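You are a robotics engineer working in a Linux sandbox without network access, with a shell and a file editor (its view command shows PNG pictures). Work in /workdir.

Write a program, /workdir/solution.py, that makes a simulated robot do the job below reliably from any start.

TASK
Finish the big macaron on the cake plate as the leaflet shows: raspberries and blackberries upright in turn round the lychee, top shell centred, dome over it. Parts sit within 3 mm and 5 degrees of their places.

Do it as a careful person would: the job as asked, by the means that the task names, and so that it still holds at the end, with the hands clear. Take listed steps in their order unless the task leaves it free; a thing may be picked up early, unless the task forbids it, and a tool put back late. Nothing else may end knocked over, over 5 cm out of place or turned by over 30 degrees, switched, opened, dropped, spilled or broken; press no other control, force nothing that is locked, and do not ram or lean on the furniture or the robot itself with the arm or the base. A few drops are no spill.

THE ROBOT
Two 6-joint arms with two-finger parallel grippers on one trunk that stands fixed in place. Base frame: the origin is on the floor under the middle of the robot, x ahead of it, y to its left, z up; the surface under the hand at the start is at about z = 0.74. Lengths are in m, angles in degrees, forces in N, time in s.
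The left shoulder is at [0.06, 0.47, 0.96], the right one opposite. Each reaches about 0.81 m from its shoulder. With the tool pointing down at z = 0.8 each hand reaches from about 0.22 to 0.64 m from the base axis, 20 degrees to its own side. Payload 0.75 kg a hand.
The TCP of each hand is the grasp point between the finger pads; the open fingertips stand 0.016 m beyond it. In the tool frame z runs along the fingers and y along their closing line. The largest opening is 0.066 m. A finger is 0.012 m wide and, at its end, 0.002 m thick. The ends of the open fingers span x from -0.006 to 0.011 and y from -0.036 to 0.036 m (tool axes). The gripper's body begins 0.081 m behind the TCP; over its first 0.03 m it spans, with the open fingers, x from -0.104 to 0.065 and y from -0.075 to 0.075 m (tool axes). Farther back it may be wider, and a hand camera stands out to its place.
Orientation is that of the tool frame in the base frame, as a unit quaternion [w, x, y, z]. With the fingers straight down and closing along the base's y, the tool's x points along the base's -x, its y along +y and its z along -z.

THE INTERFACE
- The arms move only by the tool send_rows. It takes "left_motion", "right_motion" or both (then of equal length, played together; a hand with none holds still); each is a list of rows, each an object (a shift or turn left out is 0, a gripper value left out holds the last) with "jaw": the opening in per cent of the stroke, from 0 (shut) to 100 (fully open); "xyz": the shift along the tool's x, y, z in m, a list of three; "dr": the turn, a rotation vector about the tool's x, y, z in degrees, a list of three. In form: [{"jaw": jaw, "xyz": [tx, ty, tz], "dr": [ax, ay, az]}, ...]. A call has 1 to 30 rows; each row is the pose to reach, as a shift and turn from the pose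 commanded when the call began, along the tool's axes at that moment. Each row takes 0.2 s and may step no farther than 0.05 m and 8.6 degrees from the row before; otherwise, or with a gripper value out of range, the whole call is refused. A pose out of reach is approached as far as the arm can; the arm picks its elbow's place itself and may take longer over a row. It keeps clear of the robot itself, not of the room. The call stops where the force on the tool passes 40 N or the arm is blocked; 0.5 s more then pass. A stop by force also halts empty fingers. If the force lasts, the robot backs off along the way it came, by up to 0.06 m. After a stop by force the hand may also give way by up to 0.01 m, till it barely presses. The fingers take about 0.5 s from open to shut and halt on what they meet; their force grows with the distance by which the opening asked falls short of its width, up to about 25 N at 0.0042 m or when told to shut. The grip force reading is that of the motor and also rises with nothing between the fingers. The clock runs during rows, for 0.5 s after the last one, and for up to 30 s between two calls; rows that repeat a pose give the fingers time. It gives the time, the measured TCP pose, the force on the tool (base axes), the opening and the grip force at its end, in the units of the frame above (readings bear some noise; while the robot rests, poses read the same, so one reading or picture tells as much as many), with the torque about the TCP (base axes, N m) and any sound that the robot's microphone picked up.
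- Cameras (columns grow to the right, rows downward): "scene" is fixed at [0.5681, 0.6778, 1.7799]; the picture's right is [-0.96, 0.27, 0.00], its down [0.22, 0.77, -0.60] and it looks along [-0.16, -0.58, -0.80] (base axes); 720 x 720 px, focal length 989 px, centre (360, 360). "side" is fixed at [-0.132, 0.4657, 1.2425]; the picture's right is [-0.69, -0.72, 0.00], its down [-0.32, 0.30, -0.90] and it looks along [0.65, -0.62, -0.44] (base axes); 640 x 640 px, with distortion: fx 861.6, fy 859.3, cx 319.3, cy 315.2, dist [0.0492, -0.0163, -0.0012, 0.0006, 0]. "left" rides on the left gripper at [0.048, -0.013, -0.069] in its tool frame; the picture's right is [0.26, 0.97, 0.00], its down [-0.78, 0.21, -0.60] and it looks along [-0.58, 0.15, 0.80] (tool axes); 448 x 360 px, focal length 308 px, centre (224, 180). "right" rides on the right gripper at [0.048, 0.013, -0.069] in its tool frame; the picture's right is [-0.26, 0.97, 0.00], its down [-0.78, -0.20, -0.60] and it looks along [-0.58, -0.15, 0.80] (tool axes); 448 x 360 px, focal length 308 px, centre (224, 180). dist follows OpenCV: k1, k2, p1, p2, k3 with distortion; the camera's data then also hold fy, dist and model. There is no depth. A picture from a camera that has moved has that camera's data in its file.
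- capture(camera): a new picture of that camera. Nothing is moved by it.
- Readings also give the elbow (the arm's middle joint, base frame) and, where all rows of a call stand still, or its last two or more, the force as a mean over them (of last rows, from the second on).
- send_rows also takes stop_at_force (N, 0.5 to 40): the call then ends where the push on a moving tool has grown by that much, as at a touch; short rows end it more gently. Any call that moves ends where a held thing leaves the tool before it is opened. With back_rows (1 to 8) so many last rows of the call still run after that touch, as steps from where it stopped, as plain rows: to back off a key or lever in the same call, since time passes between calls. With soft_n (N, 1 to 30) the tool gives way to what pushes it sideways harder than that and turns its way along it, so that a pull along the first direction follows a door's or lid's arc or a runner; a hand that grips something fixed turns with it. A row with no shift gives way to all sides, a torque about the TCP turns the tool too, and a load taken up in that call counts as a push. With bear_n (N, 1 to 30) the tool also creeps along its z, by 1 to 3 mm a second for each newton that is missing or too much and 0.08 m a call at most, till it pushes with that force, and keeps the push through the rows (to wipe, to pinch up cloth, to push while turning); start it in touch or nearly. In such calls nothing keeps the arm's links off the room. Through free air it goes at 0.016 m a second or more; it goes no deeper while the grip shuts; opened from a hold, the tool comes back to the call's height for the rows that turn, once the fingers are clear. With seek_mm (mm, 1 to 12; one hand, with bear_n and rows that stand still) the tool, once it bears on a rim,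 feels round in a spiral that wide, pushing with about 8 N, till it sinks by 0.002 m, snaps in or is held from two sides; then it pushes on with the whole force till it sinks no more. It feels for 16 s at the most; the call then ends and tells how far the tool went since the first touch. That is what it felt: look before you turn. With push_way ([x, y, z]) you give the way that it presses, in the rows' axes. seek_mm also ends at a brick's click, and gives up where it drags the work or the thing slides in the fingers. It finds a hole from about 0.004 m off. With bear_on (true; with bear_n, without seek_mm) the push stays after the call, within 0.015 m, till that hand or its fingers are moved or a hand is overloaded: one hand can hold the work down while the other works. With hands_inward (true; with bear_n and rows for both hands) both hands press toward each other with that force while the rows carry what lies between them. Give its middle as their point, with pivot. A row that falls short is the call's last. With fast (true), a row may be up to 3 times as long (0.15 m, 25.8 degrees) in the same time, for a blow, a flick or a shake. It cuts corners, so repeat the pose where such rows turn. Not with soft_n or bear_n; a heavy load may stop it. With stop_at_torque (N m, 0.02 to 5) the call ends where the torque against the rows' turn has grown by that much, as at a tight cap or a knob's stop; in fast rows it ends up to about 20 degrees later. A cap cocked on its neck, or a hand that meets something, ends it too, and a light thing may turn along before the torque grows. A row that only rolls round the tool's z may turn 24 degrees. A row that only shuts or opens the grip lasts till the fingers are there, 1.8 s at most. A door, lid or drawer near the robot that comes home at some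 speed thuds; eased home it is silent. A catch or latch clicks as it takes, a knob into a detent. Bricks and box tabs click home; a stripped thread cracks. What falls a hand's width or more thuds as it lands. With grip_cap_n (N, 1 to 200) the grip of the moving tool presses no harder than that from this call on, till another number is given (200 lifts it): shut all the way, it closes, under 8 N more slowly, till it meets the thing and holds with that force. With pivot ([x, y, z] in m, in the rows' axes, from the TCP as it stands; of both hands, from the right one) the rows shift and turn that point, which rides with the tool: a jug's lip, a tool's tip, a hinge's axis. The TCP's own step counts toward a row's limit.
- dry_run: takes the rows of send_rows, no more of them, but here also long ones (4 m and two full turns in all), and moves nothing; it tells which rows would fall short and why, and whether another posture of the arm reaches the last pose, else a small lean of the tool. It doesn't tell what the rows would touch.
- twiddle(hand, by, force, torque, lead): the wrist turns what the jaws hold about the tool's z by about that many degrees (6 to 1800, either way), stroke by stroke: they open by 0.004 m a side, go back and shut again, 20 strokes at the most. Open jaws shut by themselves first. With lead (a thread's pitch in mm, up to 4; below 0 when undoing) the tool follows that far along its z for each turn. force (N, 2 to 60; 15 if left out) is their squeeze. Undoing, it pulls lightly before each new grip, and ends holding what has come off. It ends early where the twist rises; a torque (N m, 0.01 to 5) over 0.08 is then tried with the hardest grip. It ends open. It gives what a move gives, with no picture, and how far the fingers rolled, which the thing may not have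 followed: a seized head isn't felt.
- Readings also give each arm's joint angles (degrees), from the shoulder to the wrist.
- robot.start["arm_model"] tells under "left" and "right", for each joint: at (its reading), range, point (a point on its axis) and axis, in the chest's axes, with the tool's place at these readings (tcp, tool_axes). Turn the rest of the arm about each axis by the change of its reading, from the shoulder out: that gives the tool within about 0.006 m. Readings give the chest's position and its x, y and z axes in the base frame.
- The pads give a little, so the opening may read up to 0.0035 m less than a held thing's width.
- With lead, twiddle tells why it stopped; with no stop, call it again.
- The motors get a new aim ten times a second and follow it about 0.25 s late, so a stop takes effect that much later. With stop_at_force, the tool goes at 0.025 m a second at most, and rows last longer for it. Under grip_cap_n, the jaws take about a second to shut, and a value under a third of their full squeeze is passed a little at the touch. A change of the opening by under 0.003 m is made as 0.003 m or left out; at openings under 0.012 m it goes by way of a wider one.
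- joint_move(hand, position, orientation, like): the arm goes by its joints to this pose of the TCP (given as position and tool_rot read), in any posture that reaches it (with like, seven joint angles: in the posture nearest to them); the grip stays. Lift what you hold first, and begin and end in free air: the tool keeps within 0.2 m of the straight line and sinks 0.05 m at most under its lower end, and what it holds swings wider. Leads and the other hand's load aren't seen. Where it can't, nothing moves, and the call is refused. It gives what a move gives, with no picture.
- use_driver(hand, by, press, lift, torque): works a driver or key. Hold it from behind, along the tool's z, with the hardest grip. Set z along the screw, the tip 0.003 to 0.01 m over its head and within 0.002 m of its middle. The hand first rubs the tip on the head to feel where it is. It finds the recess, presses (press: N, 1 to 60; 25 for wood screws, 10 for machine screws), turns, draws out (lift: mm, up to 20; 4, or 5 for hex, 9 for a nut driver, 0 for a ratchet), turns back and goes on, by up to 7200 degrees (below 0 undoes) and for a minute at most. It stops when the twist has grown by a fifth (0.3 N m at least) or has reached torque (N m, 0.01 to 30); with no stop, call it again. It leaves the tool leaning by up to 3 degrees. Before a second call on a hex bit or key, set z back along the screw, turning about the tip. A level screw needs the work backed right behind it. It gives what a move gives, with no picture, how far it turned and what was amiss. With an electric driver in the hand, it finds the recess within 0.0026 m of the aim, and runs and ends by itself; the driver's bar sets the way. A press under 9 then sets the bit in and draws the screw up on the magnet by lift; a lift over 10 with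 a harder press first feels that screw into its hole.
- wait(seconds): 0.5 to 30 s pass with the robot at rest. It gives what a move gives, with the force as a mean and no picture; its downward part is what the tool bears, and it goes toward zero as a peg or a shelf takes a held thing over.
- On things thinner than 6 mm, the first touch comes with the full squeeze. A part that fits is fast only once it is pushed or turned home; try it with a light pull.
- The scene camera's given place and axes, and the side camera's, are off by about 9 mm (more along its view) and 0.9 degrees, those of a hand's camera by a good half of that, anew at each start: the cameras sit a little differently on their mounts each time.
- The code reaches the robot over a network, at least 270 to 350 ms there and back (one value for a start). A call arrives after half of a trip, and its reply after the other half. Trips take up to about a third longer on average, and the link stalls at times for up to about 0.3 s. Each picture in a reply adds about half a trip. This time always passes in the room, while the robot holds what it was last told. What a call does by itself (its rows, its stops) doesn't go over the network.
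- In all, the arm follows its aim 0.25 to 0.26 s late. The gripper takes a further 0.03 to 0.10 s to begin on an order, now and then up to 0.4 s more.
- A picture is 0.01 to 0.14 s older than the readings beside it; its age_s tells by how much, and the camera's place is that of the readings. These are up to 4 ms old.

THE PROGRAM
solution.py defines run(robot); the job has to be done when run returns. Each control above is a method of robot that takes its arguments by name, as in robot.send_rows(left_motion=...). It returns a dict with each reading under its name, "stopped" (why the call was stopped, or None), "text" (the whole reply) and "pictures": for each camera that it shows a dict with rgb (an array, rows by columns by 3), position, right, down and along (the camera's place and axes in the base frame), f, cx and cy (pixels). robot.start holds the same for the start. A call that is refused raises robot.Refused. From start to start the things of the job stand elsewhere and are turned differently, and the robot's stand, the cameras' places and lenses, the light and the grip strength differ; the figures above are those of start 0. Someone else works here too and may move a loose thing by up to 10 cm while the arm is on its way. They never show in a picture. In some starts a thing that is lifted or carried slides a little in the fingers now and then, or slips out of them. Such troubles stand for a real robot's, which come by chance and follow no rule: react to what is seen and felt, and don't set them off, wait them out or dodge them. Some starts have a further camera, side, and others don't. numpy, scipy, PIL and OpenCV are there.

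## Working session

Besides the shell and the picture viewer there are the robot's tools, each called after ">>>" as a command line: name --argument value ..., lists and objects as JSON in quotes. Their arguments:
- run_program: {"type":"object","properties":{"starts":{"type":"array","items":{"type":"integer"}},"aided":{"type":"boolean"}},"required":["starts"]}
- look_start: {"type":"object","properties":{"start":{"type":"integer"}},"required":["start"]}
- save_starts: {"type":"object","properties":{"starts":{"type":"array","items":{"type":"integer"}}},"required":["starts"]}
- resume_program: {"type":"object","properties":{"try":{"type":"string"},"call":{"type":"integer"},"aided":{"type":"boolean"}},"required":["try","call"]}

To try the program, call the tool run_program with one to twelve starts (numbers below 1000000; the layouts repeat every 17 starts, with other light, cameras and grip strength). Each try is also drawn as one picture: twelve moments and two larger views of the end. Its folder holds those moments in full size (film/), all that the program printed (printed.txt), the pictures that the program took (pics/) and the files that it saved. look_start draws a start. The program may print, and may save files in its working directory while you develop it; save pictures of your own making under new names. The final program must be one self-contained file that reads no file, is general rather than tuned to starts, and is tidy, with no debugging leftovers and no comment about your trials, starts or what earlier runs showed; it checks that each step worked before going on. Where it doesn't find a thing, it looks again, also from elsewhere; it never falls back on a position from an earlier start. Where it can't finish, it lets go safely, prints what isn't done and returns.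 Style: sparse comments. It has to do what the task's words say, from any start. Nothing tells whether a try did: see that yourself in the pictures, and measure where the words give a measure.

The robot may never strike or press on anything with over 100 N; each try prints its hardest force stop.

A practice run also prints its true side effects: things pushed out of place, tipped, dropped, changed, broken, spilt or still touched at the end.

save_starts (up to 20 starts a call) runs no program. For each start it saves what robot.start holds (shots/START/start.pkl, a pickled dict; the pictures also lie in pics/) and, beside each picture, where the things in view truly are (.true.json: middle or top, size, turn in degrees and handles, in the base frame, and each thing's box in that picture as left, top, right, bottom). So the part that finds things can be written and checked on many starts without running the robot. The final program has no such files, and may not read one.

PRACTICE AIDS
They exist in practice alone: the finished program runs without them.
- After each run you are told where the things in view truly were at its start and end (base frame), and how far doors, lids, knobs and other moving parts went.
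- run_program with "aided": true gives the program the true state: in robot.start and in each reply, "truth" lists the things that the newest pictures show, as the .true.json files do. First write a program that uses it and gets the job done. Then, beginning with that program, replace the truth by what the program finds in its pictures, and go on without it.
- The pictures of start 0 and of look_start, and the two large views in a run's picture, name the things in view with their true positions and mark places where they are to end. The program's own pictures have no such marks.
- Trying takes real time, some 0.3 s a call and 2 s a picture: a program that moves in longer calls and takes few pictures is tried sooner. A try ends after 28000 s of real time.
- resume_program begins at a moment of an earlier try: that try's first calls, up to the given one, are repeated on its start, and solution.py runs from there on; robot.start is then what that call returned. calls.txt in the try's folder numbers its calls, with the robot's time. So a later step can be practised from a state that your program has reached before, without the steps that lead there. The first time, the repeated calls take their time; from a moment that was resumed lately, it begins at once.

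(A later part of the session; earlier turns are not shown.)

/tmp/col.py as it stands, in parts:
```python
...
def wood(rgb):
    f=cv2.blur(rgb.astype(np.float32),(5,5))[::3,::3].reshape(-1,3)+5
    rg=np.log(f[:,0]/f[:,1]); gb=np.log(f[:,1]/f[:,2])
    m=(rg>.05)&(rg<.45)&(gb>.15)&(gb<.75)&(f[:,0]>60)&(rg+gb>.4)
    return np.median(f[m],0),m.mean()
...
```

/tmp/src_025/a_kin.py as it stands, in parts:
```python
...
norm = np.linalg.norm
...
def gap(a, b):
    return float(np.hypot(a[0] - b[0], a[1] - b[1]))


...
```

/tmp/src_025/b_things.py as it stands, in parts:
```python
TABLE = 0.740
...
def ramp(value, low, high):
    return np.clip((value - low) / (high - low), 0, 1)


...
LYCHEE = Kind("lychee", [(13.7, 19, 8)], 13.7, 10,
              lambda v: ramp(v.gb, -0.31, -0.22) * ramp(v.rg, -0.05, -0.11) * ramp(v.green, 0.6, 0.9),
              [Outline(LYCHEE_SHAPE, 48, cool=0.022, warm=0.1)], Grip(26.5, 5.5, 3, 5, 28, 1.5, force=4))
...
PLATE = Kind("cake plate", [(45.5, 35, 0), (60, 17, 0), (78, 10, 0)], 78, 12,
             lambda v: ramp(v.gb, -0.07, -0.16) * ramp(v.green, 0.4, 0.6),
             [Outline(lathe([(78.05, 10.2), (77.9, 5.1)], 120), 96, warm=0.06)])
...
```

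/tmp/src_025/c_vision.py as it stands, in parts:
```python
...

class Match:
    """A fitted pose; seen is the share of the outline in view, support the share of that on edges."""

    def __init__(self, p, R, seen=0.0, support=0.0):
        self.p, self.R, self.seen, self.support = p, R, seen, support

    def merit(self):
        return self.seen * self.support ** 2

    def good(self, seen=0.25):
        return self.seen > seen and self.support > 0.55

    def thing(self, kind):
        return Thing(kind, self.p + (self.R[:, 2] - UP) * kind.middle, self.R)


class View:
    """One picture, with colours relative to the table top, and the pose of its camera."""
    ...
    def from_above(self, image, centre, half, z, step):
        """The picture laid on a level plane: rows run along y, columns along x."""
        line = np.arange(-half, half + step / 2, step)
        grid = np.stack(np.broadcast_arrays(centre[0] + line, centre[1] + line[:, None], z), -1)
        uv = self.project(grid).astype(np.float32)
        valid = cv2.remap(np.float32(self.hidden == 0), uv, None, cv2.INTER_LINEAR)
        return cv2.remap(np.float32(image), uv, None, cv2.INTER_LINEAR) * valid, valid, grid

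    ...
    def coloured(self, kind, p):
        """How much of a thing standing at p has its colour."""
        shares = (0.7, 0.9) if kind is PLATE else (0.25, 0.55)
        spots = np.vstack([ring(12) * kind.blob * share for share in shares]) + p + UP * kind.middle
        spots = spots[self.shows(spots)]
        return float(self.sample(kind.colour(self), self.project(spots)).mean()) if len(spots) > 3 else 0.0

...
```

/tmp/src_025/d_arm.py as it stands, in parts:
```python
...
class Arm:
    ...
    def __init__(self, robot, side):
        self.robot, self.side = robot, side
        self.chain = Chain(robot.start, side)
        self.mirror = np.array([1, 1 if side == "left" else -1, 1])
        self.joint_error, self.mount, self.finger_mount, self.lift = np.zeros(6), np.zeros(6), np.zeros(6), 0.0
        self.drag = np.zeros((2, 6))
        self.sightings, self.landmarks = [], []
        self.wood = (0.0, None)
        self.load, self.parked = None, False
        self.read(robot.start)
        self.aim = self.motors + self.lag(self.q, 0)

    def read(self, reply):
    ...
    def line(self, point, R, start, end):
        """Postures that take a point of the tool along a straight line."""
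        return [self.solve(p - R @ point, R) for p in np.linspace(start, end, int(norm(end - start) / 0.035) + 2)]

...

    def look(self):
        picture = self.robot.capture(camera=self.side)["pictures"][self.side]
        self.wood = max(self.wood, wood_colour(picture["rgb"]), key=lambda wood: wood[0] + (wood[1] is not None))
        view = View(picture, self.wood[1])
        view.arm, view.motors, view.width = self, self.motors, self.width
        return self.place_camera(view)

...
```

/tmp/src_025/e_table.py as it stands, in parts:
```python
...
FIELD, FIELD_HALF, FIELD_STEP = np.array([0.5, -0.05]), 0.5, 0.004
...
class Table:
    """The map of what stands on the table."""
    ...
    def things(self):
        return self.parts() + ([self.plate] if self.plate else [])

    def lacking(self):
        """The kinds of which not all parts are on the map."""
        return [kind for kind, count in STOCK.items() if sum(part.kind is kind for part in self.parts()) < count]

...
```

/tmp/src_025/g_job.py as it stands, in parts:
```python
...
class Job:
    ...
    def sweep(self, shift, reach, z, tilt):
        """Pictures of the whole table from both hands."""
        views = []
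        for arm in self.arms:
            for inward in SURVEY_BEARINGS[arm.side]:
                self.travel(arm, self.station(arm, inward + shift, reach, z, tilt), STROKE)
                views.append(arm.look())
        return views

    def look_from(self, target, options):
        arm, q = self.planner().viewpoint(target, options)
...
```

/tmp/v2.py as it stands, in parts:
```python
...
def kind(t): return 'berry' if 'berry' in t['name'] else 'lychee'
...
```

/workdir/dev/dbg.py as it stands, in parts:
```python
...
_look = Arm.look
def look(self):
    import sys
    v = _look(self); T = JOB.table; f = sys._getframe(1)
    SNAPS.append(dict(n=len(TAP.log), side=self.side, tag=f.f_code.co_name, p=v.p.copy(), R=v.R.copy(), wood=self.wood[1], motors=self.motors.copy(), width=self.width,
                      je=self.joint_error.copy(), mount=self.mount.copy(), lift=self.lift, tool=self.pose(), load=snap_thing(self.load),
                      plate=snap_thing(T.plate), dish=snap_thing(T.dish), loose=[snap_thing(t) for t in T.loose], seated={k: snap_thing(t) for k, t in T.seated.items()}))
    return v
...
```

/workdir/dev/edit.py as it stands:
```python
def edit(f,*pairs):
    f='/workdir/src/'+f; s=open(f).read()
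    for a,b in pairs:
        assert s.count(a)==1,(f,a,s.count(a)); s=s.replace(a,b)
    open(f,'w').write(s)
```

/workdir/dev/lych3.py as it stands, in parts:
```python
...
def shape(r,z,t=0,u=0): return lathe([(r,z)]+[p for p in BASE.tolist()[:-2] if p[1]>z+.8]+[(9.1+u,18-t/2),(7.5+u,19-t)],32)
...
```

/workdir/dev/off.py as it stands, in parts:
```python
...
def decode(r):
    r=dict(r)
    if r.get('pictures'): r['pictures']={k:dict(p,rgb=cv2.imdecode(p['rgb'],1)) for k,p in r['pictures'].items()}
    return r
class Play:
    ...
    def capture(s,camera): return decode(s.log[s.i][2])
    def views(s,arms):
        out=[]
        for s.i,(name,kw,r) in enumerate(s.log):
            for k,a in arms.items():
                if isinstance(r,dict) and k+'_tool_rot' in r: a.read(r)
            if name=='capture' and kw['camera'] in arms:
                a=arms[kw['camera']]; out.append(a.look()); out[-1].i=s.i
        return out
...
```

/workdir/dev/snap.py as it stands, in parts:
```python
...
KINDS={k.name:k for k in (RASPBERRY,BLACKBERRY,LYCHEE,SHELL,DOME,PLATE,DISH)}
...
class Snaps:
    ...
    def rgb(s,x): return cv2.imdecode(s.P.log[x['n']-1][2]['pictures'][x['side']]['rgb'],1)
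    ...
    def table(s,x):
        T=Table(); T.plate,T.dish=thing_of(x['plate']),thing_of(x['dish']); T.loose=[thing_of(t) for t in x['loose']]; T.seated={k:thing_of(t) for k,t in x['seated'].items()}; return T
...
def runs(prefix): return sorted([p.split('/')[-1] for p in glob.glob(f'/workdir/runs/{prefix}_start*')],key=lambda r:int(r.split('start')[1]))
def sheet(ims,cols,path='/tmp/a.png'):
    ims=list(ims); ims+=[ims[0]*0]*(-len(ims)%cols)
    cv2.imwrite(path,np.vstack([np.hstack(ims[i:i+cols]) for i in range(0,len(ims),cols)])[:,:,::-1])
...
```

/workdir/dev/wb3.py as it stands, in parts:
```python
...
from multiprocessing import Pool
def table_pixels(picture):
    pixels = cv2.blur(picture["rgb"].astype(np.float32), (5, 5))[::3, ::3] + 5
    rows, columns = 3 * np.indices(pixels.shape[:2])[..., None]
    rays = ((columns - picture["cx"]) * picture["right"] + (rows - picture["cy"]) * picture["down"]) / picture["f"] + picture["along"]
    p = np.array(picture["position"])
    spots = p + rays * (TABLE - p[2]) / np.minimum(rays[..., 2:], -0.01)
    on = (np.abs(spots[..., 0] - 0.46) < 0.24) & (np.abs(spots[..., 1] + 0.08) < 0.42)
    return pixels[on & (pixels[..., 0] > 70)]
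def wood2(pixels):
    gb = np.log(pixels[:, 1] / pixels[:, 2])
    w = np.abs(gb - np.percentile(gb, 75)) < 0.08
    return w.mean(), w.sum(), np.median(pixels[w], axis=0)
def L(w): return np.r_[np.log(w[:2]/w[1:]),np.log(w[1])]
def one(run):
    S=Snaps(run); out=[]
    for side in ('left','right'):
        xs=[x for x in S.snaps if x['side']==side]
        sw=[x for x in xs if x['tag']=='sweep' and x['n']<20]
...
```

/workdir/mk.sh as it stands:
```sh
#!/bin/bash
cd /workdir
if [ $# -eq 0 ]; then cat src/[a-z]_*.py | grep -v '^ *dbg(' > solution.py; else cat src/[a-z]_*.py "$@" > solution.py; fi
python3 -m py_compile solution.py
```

```bash
cd /workdir; python3 - <<'E'
exec(open('dev/edit.py').read())
s=open('src/c_vision.py').read()
old=s[:s.index('class Match:')]
edit('c_vision.py',(old,'''def table_pixels(picture):
    """The lit pixels whose lines of sight end well within the table top."""
    pixels = cv2.blur(picture["rgb"].astype(np.float32), (5, 5))[::3, ::3] + 5
    rows, columns = 3 * np.indices(pixels.shape[:2])[..., None]
    p, right, down, along = (np.array(picture[name]) for name in ("position", "right", "down", "along"))
    rays = along + ((columns - picture["cx"]) * right + (rows - picture["cy"]) * down) / picture["f"]
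    x, y, _ = np.moveaxis(p + rays * (TABLE - p[2]) / np.minimum(rays[..., 2:], -0.01), -1, 0)
    return pixels[(0.22 < x) & (x < 0.7) & (-0.5 < y) & (y < 0.34) & (pixels[..., 0] > 70)]


def wood_colour(pixels):
    """The colour of the wood, which is yellower than what stands on it; it serves as the white balance."""
    yellow = np.log(pixels[:, 1] / pixels[:, 2])
    return np.median(pixels[np.abs(yellow - np.percentile(yellow, 75)) < 0.08], axis=0)


'''))
edit('d_arm.py',("        self.wood = (0.0, None)\n","        self.swatches, self.wood = [], None\n"),
('''    def look(self):
        picture = self.robot.capture(camera=self.side)["pictures"][self.side]
        self.wood = max(self.wood, wood_colour(picture["rgb"]), key=lambda wood: wood[0] + (wood[1] is not None))
        view = View(picture, self.wood[1])
''','''    def look(self, balance=False):
        picture = self.robot.capture(camera=self.side)["pictures"][self.side]
        if balance:
            self.swatches.append(table_pixels(picture))
            self.wood = wood_colour(np.vstack(self.swatches))
        view = View(picture, self.wood)
'''))
edit('g_job.py',("                views.append(arm.look())\n        return views\n\n    def look_from","                views.append(arm.look(balance=True))\n        return views\n\n    def look_from"))
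edit('b_things.py',("ramp(v.gb, -0.31, -0.22) * ramp(v.rg, -0.05, -0.11) * ramp(v.green, 0.6, 0.9)","ramp(v.gb, -0.3, -0.21) * ramp(v.rg, -0.04, -0.1) * ramp(v.green, 0.45, 0.7)"))
s=open('dev/dbg.py').read()
s=s.replace("def look(self):\n    import sys\n    v = _look(self);","def look(self, **k):\n    import sys\n    v = _look(self, **k);").replace("wood=self.wood[1]","wood=self.wood")
open('dev/dbg.py','w').write(s)
E
cat > dev/wb5.py <<'E'
# re-read the map with the old and the new white balance; colour scores of every thing in close views
exec(open('/workdir/dev/snap.py').read())
from multiprocessing import Pool
def dbg(*a): pass
def one(run):
    cv2.setNumThreads(1)
    S=Snaps(run); W={}
    for side in ('left','right'):
        W[side]=wood_colour(np.vstack([table_pixels(decode(S.P.log[x['n']-1][2])['pictures'][side]) for x in S.snaps if x['side']==side and x['tag']=='sweep' and x['n']<20]))
    first=[x for x in S.snaps if x['tag']=='pick'][0]
    sw=[x for x in S.snaps if x['tag']=='sweep' and 30<x['n']<first['n']][:7]
    xs=[x for x in S.snaps if sw[0]['n']<=x['n']<=sw[-1]['n']+2]
    res=[]
    for new in (0,1):
        T=Table(); T.read([S.view(dict(x,wood=W[x['side']]) if new else x) for x in xs]); res.append(T)
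    ref=S.table(first)
    out=[]
    for T in res:
        d=[min([gap(t.p,u.p) for u in T.things() if u.kind is t.kind]+[1]) for t in ref.things()]
        out.append((round(max(d)*1e3,1),[k.name for k in T.lacking()],T.leaflet and T.leaflet.p[:2].round(3)))
    sc=[]
    for x in S.snaps:
        if x['tag'] in('pick','grasp'):
            T=S.table(x); tool=x['tool'][0]
            if not T.loose: continue
            t=min(T.loose,key=lambda t:gap(t.p,tool))
            sc.append((t.kind.name,[S.view(dict(x,wood=w)).coloured(t.kind,t.p) for w in (x['wood'],W[x['side']])]))
    return run,out,sc
rows=Pool(8).map(one,sum((runs(p) for p in sys.argv[1:]),[]))
for run,o,sc in rows:
    if o[1][0]>6 or o[1][1] or o[0][1] or o[1][2] is None or norm(o[0][2]-o[1][2])>0.02: print(run,o)
for k in KINDS:
    A=np.array([s for _,_,sc in rows for n,s in sc if n==k])
    if len(A): print(k,len(A),np.percentile(A,[0,1,5,50],axis=0).T.round(2).tolist())
E
time python3 dev/wb5.py 018 019 023 024 025
```

```text
018_start103 [(4.6, [], array([ 0.689, -0.099])), (4.6, [], array([ 0.656, -0.138]))]
023_start210 [(7.1, [], array([ 0.704, -0.058])), (7.1, [], array([ 0.704, -0.058]))]
024_start261 [(9.2, [], array([ 0.704, -0.058])), (9.2, [], array([ 0.708, -0.058]))]
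raspberry 876 [[0.0, 0.78, 0.85, 0.97], [0.0, 0.79, 0.86, 0.97]]
blackberry 948 [[0.0, 0.91, 0.96, 1.0], [0.0, 0.93, 0.97, 1.0]]
lychee 238 [[0.0, 0.05, 0.86, 0.96], [0.24, 0.72, 0.85, 0.98]]
top shell 227 [[1.0, 1.0, 1.0, 1.0], [1.0, 1.0, 1.0, 1.0]]
dome 177 [[0.9, 0.92, 0.94, 0.99], [0.9, 0.93, 0.94, 0.99]]
real	5m54.195s
user	11m20.241s
sys	0m18.886s
```

```bash
cd /workdir; cat > dev/wb6.py <<'E'
exec(open('/workdir/dev/snap.py').read())
run=sys.argv[1]
S=Snaps(run); W={}
for side in ('left','right'):
    W[side]=wood_colour(np.vstack([table_pixels(decode(S.P.log[x['n']-1][2])['pictures'][side]) for x in S.snaps if x['side']==side and x['tag']=='sweep' and x['n']<20]))
first=[x for x in S.snaps if x['tag']=='pick'][0]
sw=[x for x in S.snaps if x['tag']=='sweep' and 30<x['n']<first['n']][:7]
xs=[x for x in S.snaps if sw[0]['n']<=x['n']<=sw[-1]['n']+2]
ims=[]
for new in (0,1):
    T=Table(); V=[S.view(dict(x,wood=W[x['side']]) if new else x) for x in xs]; T.read(V)
    acc=0;n=0;B=[]
    for x,view in zip(xs,V):
        im,valid,grid=zip(*[view.from_above(S.rgb(x)[...,c], FIELD, FIELD_HALF, TABLE, FIELD_STEP) for c in range(3)])
        acc=acc+np.dstack(im); n=n+valid[0]
        brown = ramp(view.rg + view.gb, -0.22, -0.12) * ramp(np.abs(view.rg), 0.16, 0.1)
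        colours = brown * ramp(view.green, 0.3, 0.5), PLATE.colour(view) * ramp(view.green, 0.7, 0.95)
        (near, valid, grid), (paper, _, _) = (view.from_above(colour, FIELD, FIELD_HALF, TABLE, FIELD_STEP) for colour in colours)
        B.append(np.roll(near, 2, 1) * np.roll(paper, -2, 1))
    for im in (acc/np.maximum(n,.5)[...,None],np.dstack([T.wood*255]*3),np.dstack([np.max(B,0)*255]*3)):
        im=cv2.resize(np.uint8(np.clip(im,0,255)),None,fx=2,fy=2); a,b=[tuple(np.int32((T.leaflet.p+T.leaflet.R[:,1]*s*.21)[:2]-FIELD+FIELD_HALF,)*0+np.int32(((T.leaflet.p+T.leaflet.R[:,1]*s*.21)[:2]-FIELD+FIELD_HALF)/FIELD_STEP*2)) for s in(-1,1)]
        cv2.line(im,tuple(map(int,a)),tuple(map(int,b)),(255,0,0),1); ims.append(im)
sheet(ims,3)
E
python3 dev/wb6.py 018_start103; grep -h leaflet runs/018_start103/dbg.txt | tail -3
```

```text
leaflet 0.27805448 (array([ 0.689 , -0.0993,  0.74  ]), -4.0)
leaflet 0.27777314 (array([ 0.6556, -0.1383,  0.74  ]), -3.0000000000000004)
[475 1196s] leaflet 0.28740627 (array([ 0.693 , -0.0996,  0.74  ]), -4.0)
[516 1301s] leaflet 0.29945973 (array([ 0.689 , -0.0993,  0.74  ]), -4.0)
[519 1311s] leaflet 0.29945973 (array([ 0.689 , -0.0993,  0.74  ]), -4.0)
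```

View /tmp/a.png

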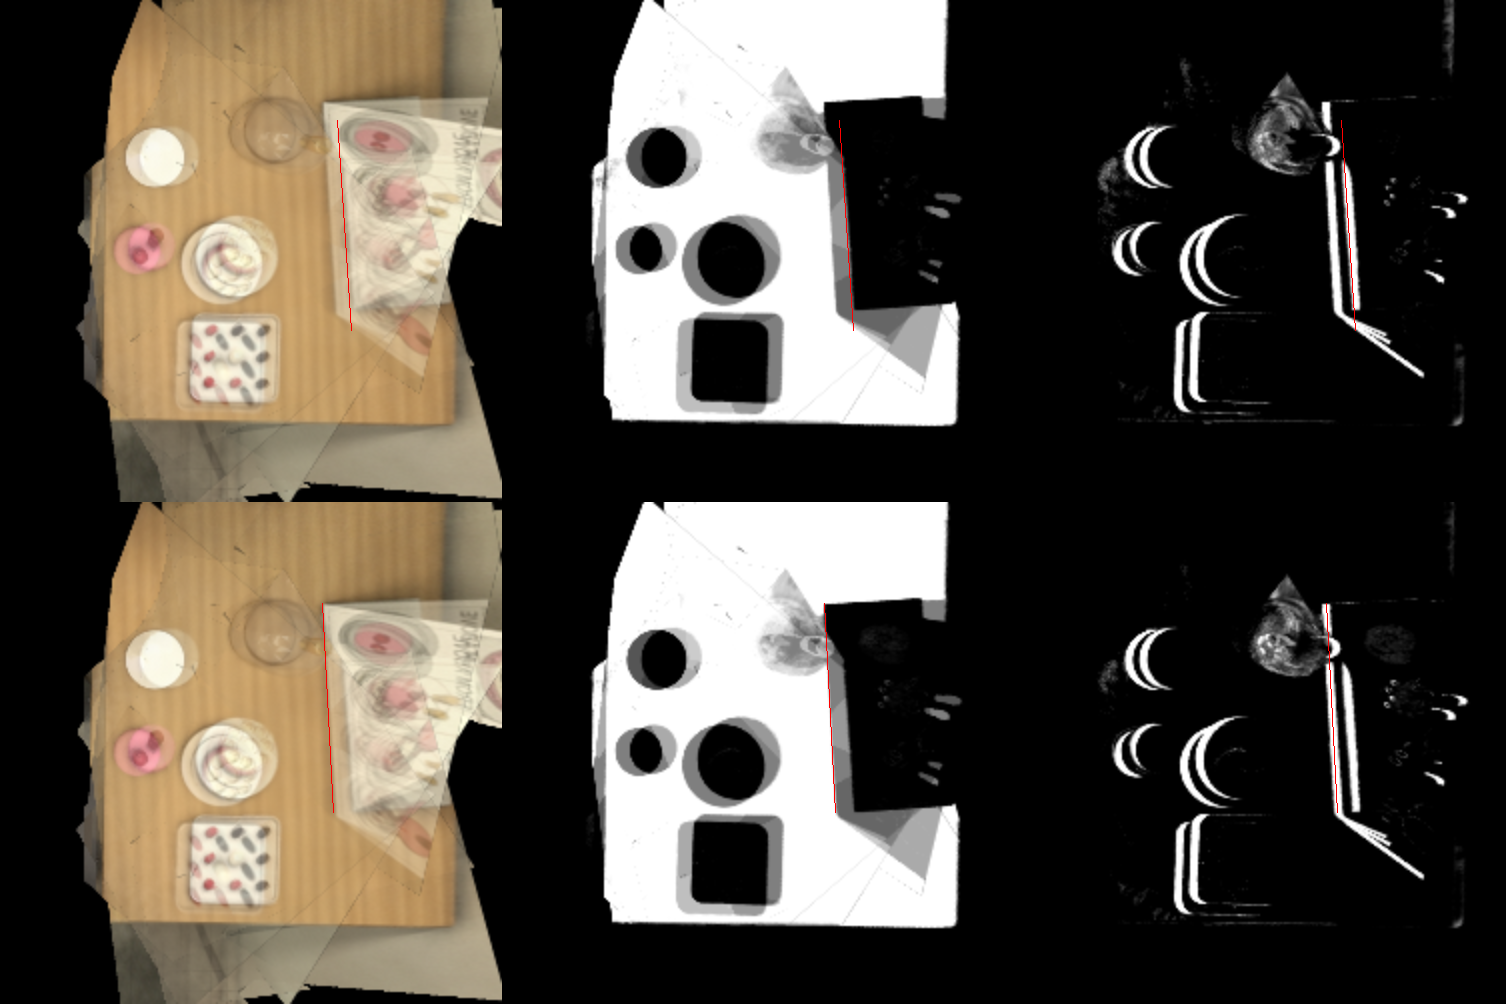

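```bash
cd /workdir; grep -n "^\[2[012][0-9] " runs/025_start225/dbg.txt | cut -c1-220; python3 - <<'E'
exec(open('/workdir/dev/snap.py').read())
S=Snaps('025_start225')
for n in range(214,227):
    name,kw,r=S.P.log[n-1]
    print(n,name,round(r['time_s'],1),r['left_position'],r['left_contact_force'],r['left_grip_width'],len(kw.get('left_motion',[])), [k for k in kw if 'motion' in k])
E
cat dev/multi.py
```

```text
169:[203 441s]  down [0.1314 0.4907 4.9985] 3.987 
170:[207 452s]  plate [-0.8434 -0.3208  1.56  ] 0.06815 0.8351 0.949
171:[207 452s]  outline raspberry None 0 0 0 None
172:[207 452s]  pattern raspberry [-0.1997  0.5884  2.0993] 0.0007053 1 0.5449972 0.994
173:[207 452s]   sits 3 raspberry 0.1566 0.0007053
174:[207 452s]  outline raspberry None 0 0 0 None
175:[207 452s]  pattern raspberry [-0.5135  0.2455  1.6746] 0.003503 1 0.6578714 1
176:[207 452s]   sits 1 raspberry 0.795 0.003503
177:[207 452s]  outline raspberry None 0 0 0 None
178:[207 452s]  pattern raspberry [-0.0443  0.7139  1.6055] 9.054e-05 1 0.5866033 0.9658
179:[207 452s]   sits 5 raspberry 0.1727 9.054e-05
180:[207 452s]  outline raspberry None 0 0 0 None
181:[207 452s]  pattern raspberry [-0.5918  0.5058  1.3045] 0.001245 1 0.5490364 0.9973
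182:[207 452s]   sits 7 raspberry 1.024 0.001245
183:[207 452s]  outline blackberry None 0 0 0 None
184:[207 452s]  pattern blackberry [-0.3989 -0.1561  0.0928] 0.00149 1 0.50721014 0.9926
185:[207 452s]   sits 4 blackberry 0.9564 0.00149
186:[207 452s]  outline blackberry None 0 0 0 None
187:[207 452s]  pattern blackberry [-0.3191  0.4162  1.2478] 0.0002089 1 0.6285813 0.9153
188:[207 452s]   sits 0 blackberry 0.293 0.0002089
189:[207 452s]  outline blackberry None 0 0 0 None
190:[207 452s]  pattern blackberry [-0.1685  0.1243  2.4438] 0.01356 0.999 0.61744624 0.9841
191:[207 452s]   sits 2 blackberry 0.4602 0.01356
192:[207 452s]  outline blackberry None 0 0 0 None
193:[207 452s]  pattern blackberry [-0.289   0.2338  1.0038] 0.001079 1 0.60150206 0.999
194:[207 452s]   sits 6 blackberry 0.2499 0.001079
195:[207 452s] TRUTH 
196:[207 452s] plan 0.7785 left lychee [0.3688 0.2159 0.744 ] 0 pick [  0.297 -39.465   6.      0.018] put [  0.357 -38.019   6.      0.005] seat 8 [0.3752 0.0024 0.7725]
197:[209 459s]  outline lychee [-0.0994  0.1759  0.3736] 0.9404 1 0.9167 0.9868
198:[211 462s]  outline lychee [ 0.2739 -0.0305  0.0101] 0.01922 1 0.875 0.9798
199:[214 467s]  outline lychee [-0.0716 -0.6353 -0.012 ] -0.02207 0.6875 0.9091 0.6855
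200:[214 467s]  closed 0.0249 [ 0.2529  0.4916 -1.1438] 0
201:[217 475s]  in hand [0.0346 0.0407 0.3439] 0.6667 0.5938 0.0249
202:[217 475s]  plate [ 0.6132  0.9872 -2.0032] -0.06307 0.383 0.9583
203:[219 477s]  in hand [0.0452 0.3088 0.9498] 0.6875 0.5758 0.0249
204:[219 477s]  plate [ 0.1049 -0.9842 -0.81  ] -0.06751 0.3404 0.9375
205:[220 480s]  down [ 0.1328 -0.3539  3.2557] 3.667 
206:[224 489s]  plate [-4.1558  2.168   2.1284] 0.2854 0.7562 0.9504
207:[224 489s]  outline raspberry None 0 0 0 None
208:[224 489s]  pattern raspberry [-0.436   0.3933  1.9785] 0.01961 1 0.56727594 1
209:[224 489s]   sits 3 raspberry 0.7086 0.01961
210:[224 489s]  outline raspberry None 0 0 0 None
211:[224 489s]  pattern raspberry [0.5203 0.3908 1.8096] 0.005466 1 0.67408013 1
212:[224 489s]   sits 1 raspberry 1.585 0.005466
213:[224 489s]  outline raspberry None 0 0 0 None
214:[224 489s]  pattern raspberry [0.0479 1.2189 0.5469] 0.01839 1 0.61812305 0.9994
215:[224 489s]   sits 5 raspberry 0.8851 0.01839
216:[224 489s]  outline raspberry None 0 0 0 None
217:[224 489s]  pattern raspberry [-0.5443  1.5792  1.8961] 0.0008308 1 0.54973096 0.9952
218:[224 489s]   sits 7 raspberry 0.741 0.0008308
219:[224 489s]  outline blackberry None 0 0 0 None
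220:[224 489s]  pattern blackberry [-0.5418  1.9947  1.289 ] 0.000467 1 0.60586786 1
221:[224 489s]   sits 4 blackberry 1.172 0.000467
222:[224 489s]  outline blackberry None 0 0 0 None
223:[224 489s]  pattern blackberry [-0.6003 -0.1647  0.9262] 0.000136 1 0.62950474 0.9839
224:[224 489s]   sits 0 blackberry 0.6591 0.000136
225:[224 489s]  outline blackberry None 0 0 0 None
226:[224 489s]  pattern blackberry [-0.8439  1.6546  1.6883] 0.02185 0.9955 0.61158323 0.9769
227:[224 489s]   sits 2 blackberry 1.278 0.02185
228:[224 489s]  outline blackberry None 0 0 0 None
229:[224 489s]  pattern blackberry [-0.2552  1.0179  1.0605] 0.0004486 1 0.68751854 0.9666
230:[224 489s]   sits 6 blackberry 0.7776 0.0004486
231:[224 489s]  scan [0.5  0.25 0.  ] 1 0.73137367
232:[224 489s]   sits 8 lychee 0.6429 0
233:[224 489s] TRUTH 
234:[224 489s] plan 0.4746 right top shell [ 0.313  -0.205   0.7442] 0 pick [ 0.165 46.336  6.     0.018] put [ 0.185 56.707  6.     0.012] seat 9 [0.3718 0.0046 0.7928]
235:[227 502s]  outline top shell [ 0.3416 -0.8486  0.4312] 0.4312 0.7589 0.8588 1
236:[229 505s]  outline top shell [-0.0565 -0.1164  0.2552] 0.2553 0.7232 0.8765 0.9987
exec(open('/workdir/dev/snap.py').read())
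ims=[]
for a in sys.argv[1:]:
    run,ns=a.split(':'); r,s=run.split('_'); S=Snaps(f'{r}_start{s}')
    for n in map(int,ns.split(',')):
        x=S.by[min(S.by,key=lambda m:abs(m-n))]; ims.append(label(S.rgb(x).copy(),f"{s} {x['n']} {x['tag']} {x['side']}"))
sheet(ims,4)Traceback (most recent call last):
  File "<stdin>", line 5, in <module>
KeyError: 'time_s'
```

```bash
cd /workdir; python3 - <<'E'
exec(open('/workdir/dev/snap.py').read())
S=Snaps('025_start225')
for n in range(214,227):
    name,kw,r=S.P.log[n-1]
    print(n,name,r.get('time_s'),r.get('left_position'),r.get('left_contact_force'),r.get('left_grip_width'),len(kw.get('left_motion',[])), [k for k in kw if 'motion' in k])
E
grep " plate \[" runs/025_start225/dbg.txt | cut -c1-100 | tail -22; python3 dev/multi.py 025_225:207,217,219,224; grep -i "plate" runs/025_start225/printed.txt | head
```

```text
214 capture None None None None 0 []
215 send_rows 469.6 [0.37, 0.214, 0.7922] [0.1, 0.0, -0.5] 0.0249 6 ['left_motion']
216 send_rows 474.6 [0.3715, 0.0007, 0.8225] [0.0, -1.5, 0.9] 0.0249 20 ['left_motion']
217 capture None None None None 0 []
218 send_rows 477.4 [0.3747, 0.0011, 0.8012] [-0.9, 2.3, -0.7] 0.0249 8 ['left_motion']
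219 capture None None None None 0 []
220 send_rows 479.8 [0.3744, -0.0006, 0.7938] [1.2, -2.6, -0.6] 0.0249 5 ['left_motion']
221 send_rows 481.1 [0.3753, 0.0001, 0.7938] [0.6, 0.3, -0.7] 0.0298 2 ['left_motion']
222 send_rows 483.6 [0.3721, 0.0008, 0.8174] [1.3, -3.6, 0.2] 0.0298 8 ['left_motion']
223 send_rows 489.2 [0.3706, 0.0242, 0.8482] [3.1, -5.9, -0.8] 0.0657 23 ['left_motion']
224 capture None None None None 0 []
225 send_rows 497.7 [0.3284, 0.443, 0.9982] [-1.5, 0.4, -0.1] 0.0657 29 ['left_motion']
226 send_rows 502.1 [0.3286, 0.4431, 0.9985] [-1.1, -0.1, -0.4] 0.0657 0 ['right_motion']
[136 310s]  plate [-1.0115  0.9422 -0.1517] -0.03752 0.8955 0.9708
[145 333s]  plate [ 0.5438 -0.9238  0.6598] -0.1102 0.5037 0.8593
[147 336s]  plate [ 0.24    0.0819 -0.2656] 0.09172 0.4104 0.8273
[153 345s]  plate [-0.2496  0.3047  0.1108] -0.1246 0.5403 0.903
[164 370s]  plate [-0.0157 -0.2482 -0.0257] 0.007763 0.375 0.9247
[166 372s]  plate [ 0.0864  0.0255 -0.0939] -0.005918 0.3387 0.8929
[171 380s]  plate [ 0.2358  0.1171 -0.1898] 0.07572 0.3684 0.9286
[181 400s]  plate [0.3792 0.2816 0.3544] 0.06221 0.4605 0.8762
[183 403s]  plate [-0.113  -0.0958 -0.458 ] -0.01121 0.3947 0.8556
[187 409s]  plate [-0.0768  0.2251  0.0404] 0.2325 0.4519 0.9362
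[197 430s]  plate [ 0.2899 -0.0004 -0.0351] -0.06649 0.3798 0.9367
[199 433s]  plate [-0.2856 -0.0476  0.5335] -0.01735 0.2933 0.9508
[207 452s]  plate [-0.8434 -0.3208  1.56  ] 0.06815 0.8351 0.949
[217 475s]  plate [ 0.6132  0.9872 -2.0032] -0.06307 0.383 0.9583
[219 477s]  plate [ 0.1049 -0.9842 -0.81  ] -0.06751 0.3404 0.9375
[224 489s]  plate [-4.1558  2.168   2.1284] 0.2854 0.7562 0.9504
[235 517s]  plate [-0.1423 -1.0375 -0.9078] 0.03715 0.2938 0.9149
[237 520s]  plate [ 0.6552 -0.1035 -0.4449] 0.02177 0.1062 1
[243 533s]  plate [ 0.1577 -1.439   0.2478] 0.4962 0.45 0.9722
[254 556s]  plate [-0.3137  0.5692  0.0769] -2.206e-10 0.5556 1
[256 560s]  plate [0.3376 0.4971 0.3714] 4.18e-10 0.4722 0.9706
[264 583s]  plate [-0.4072  0.9534  0.1285] -4.186e-10 0.9444 0.9412
```

View /tmp/a.png

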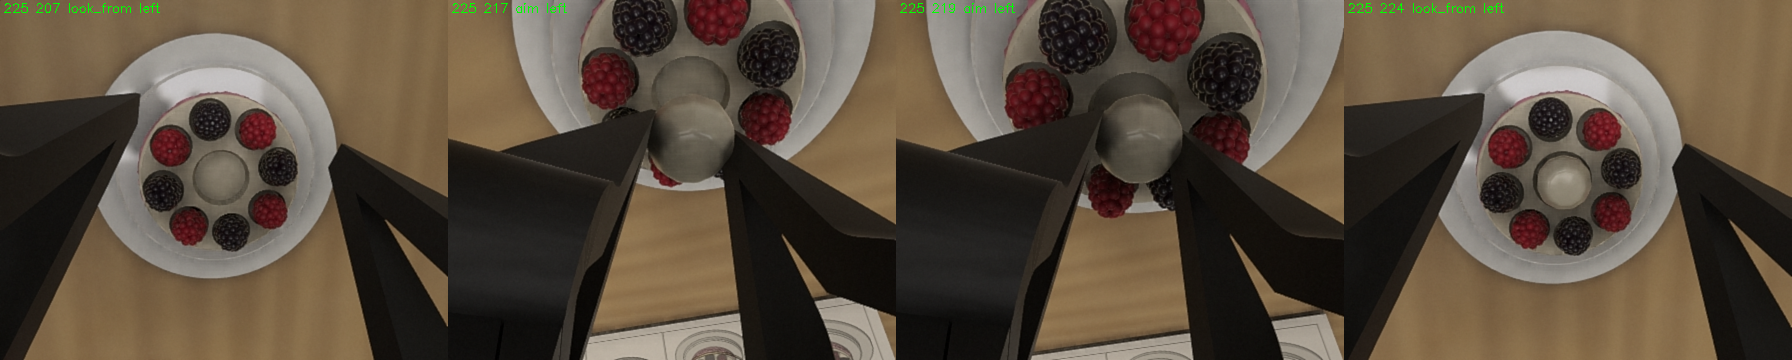

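```bash
cd /workdir; ./mk.sh; python3 dev/lint.py; ./mk.sh dev/dbg.py; python3 -c "import ast;ast.parse(open('solution.py').read())"
```

```text
unused global run
blank runs 0 False False
```

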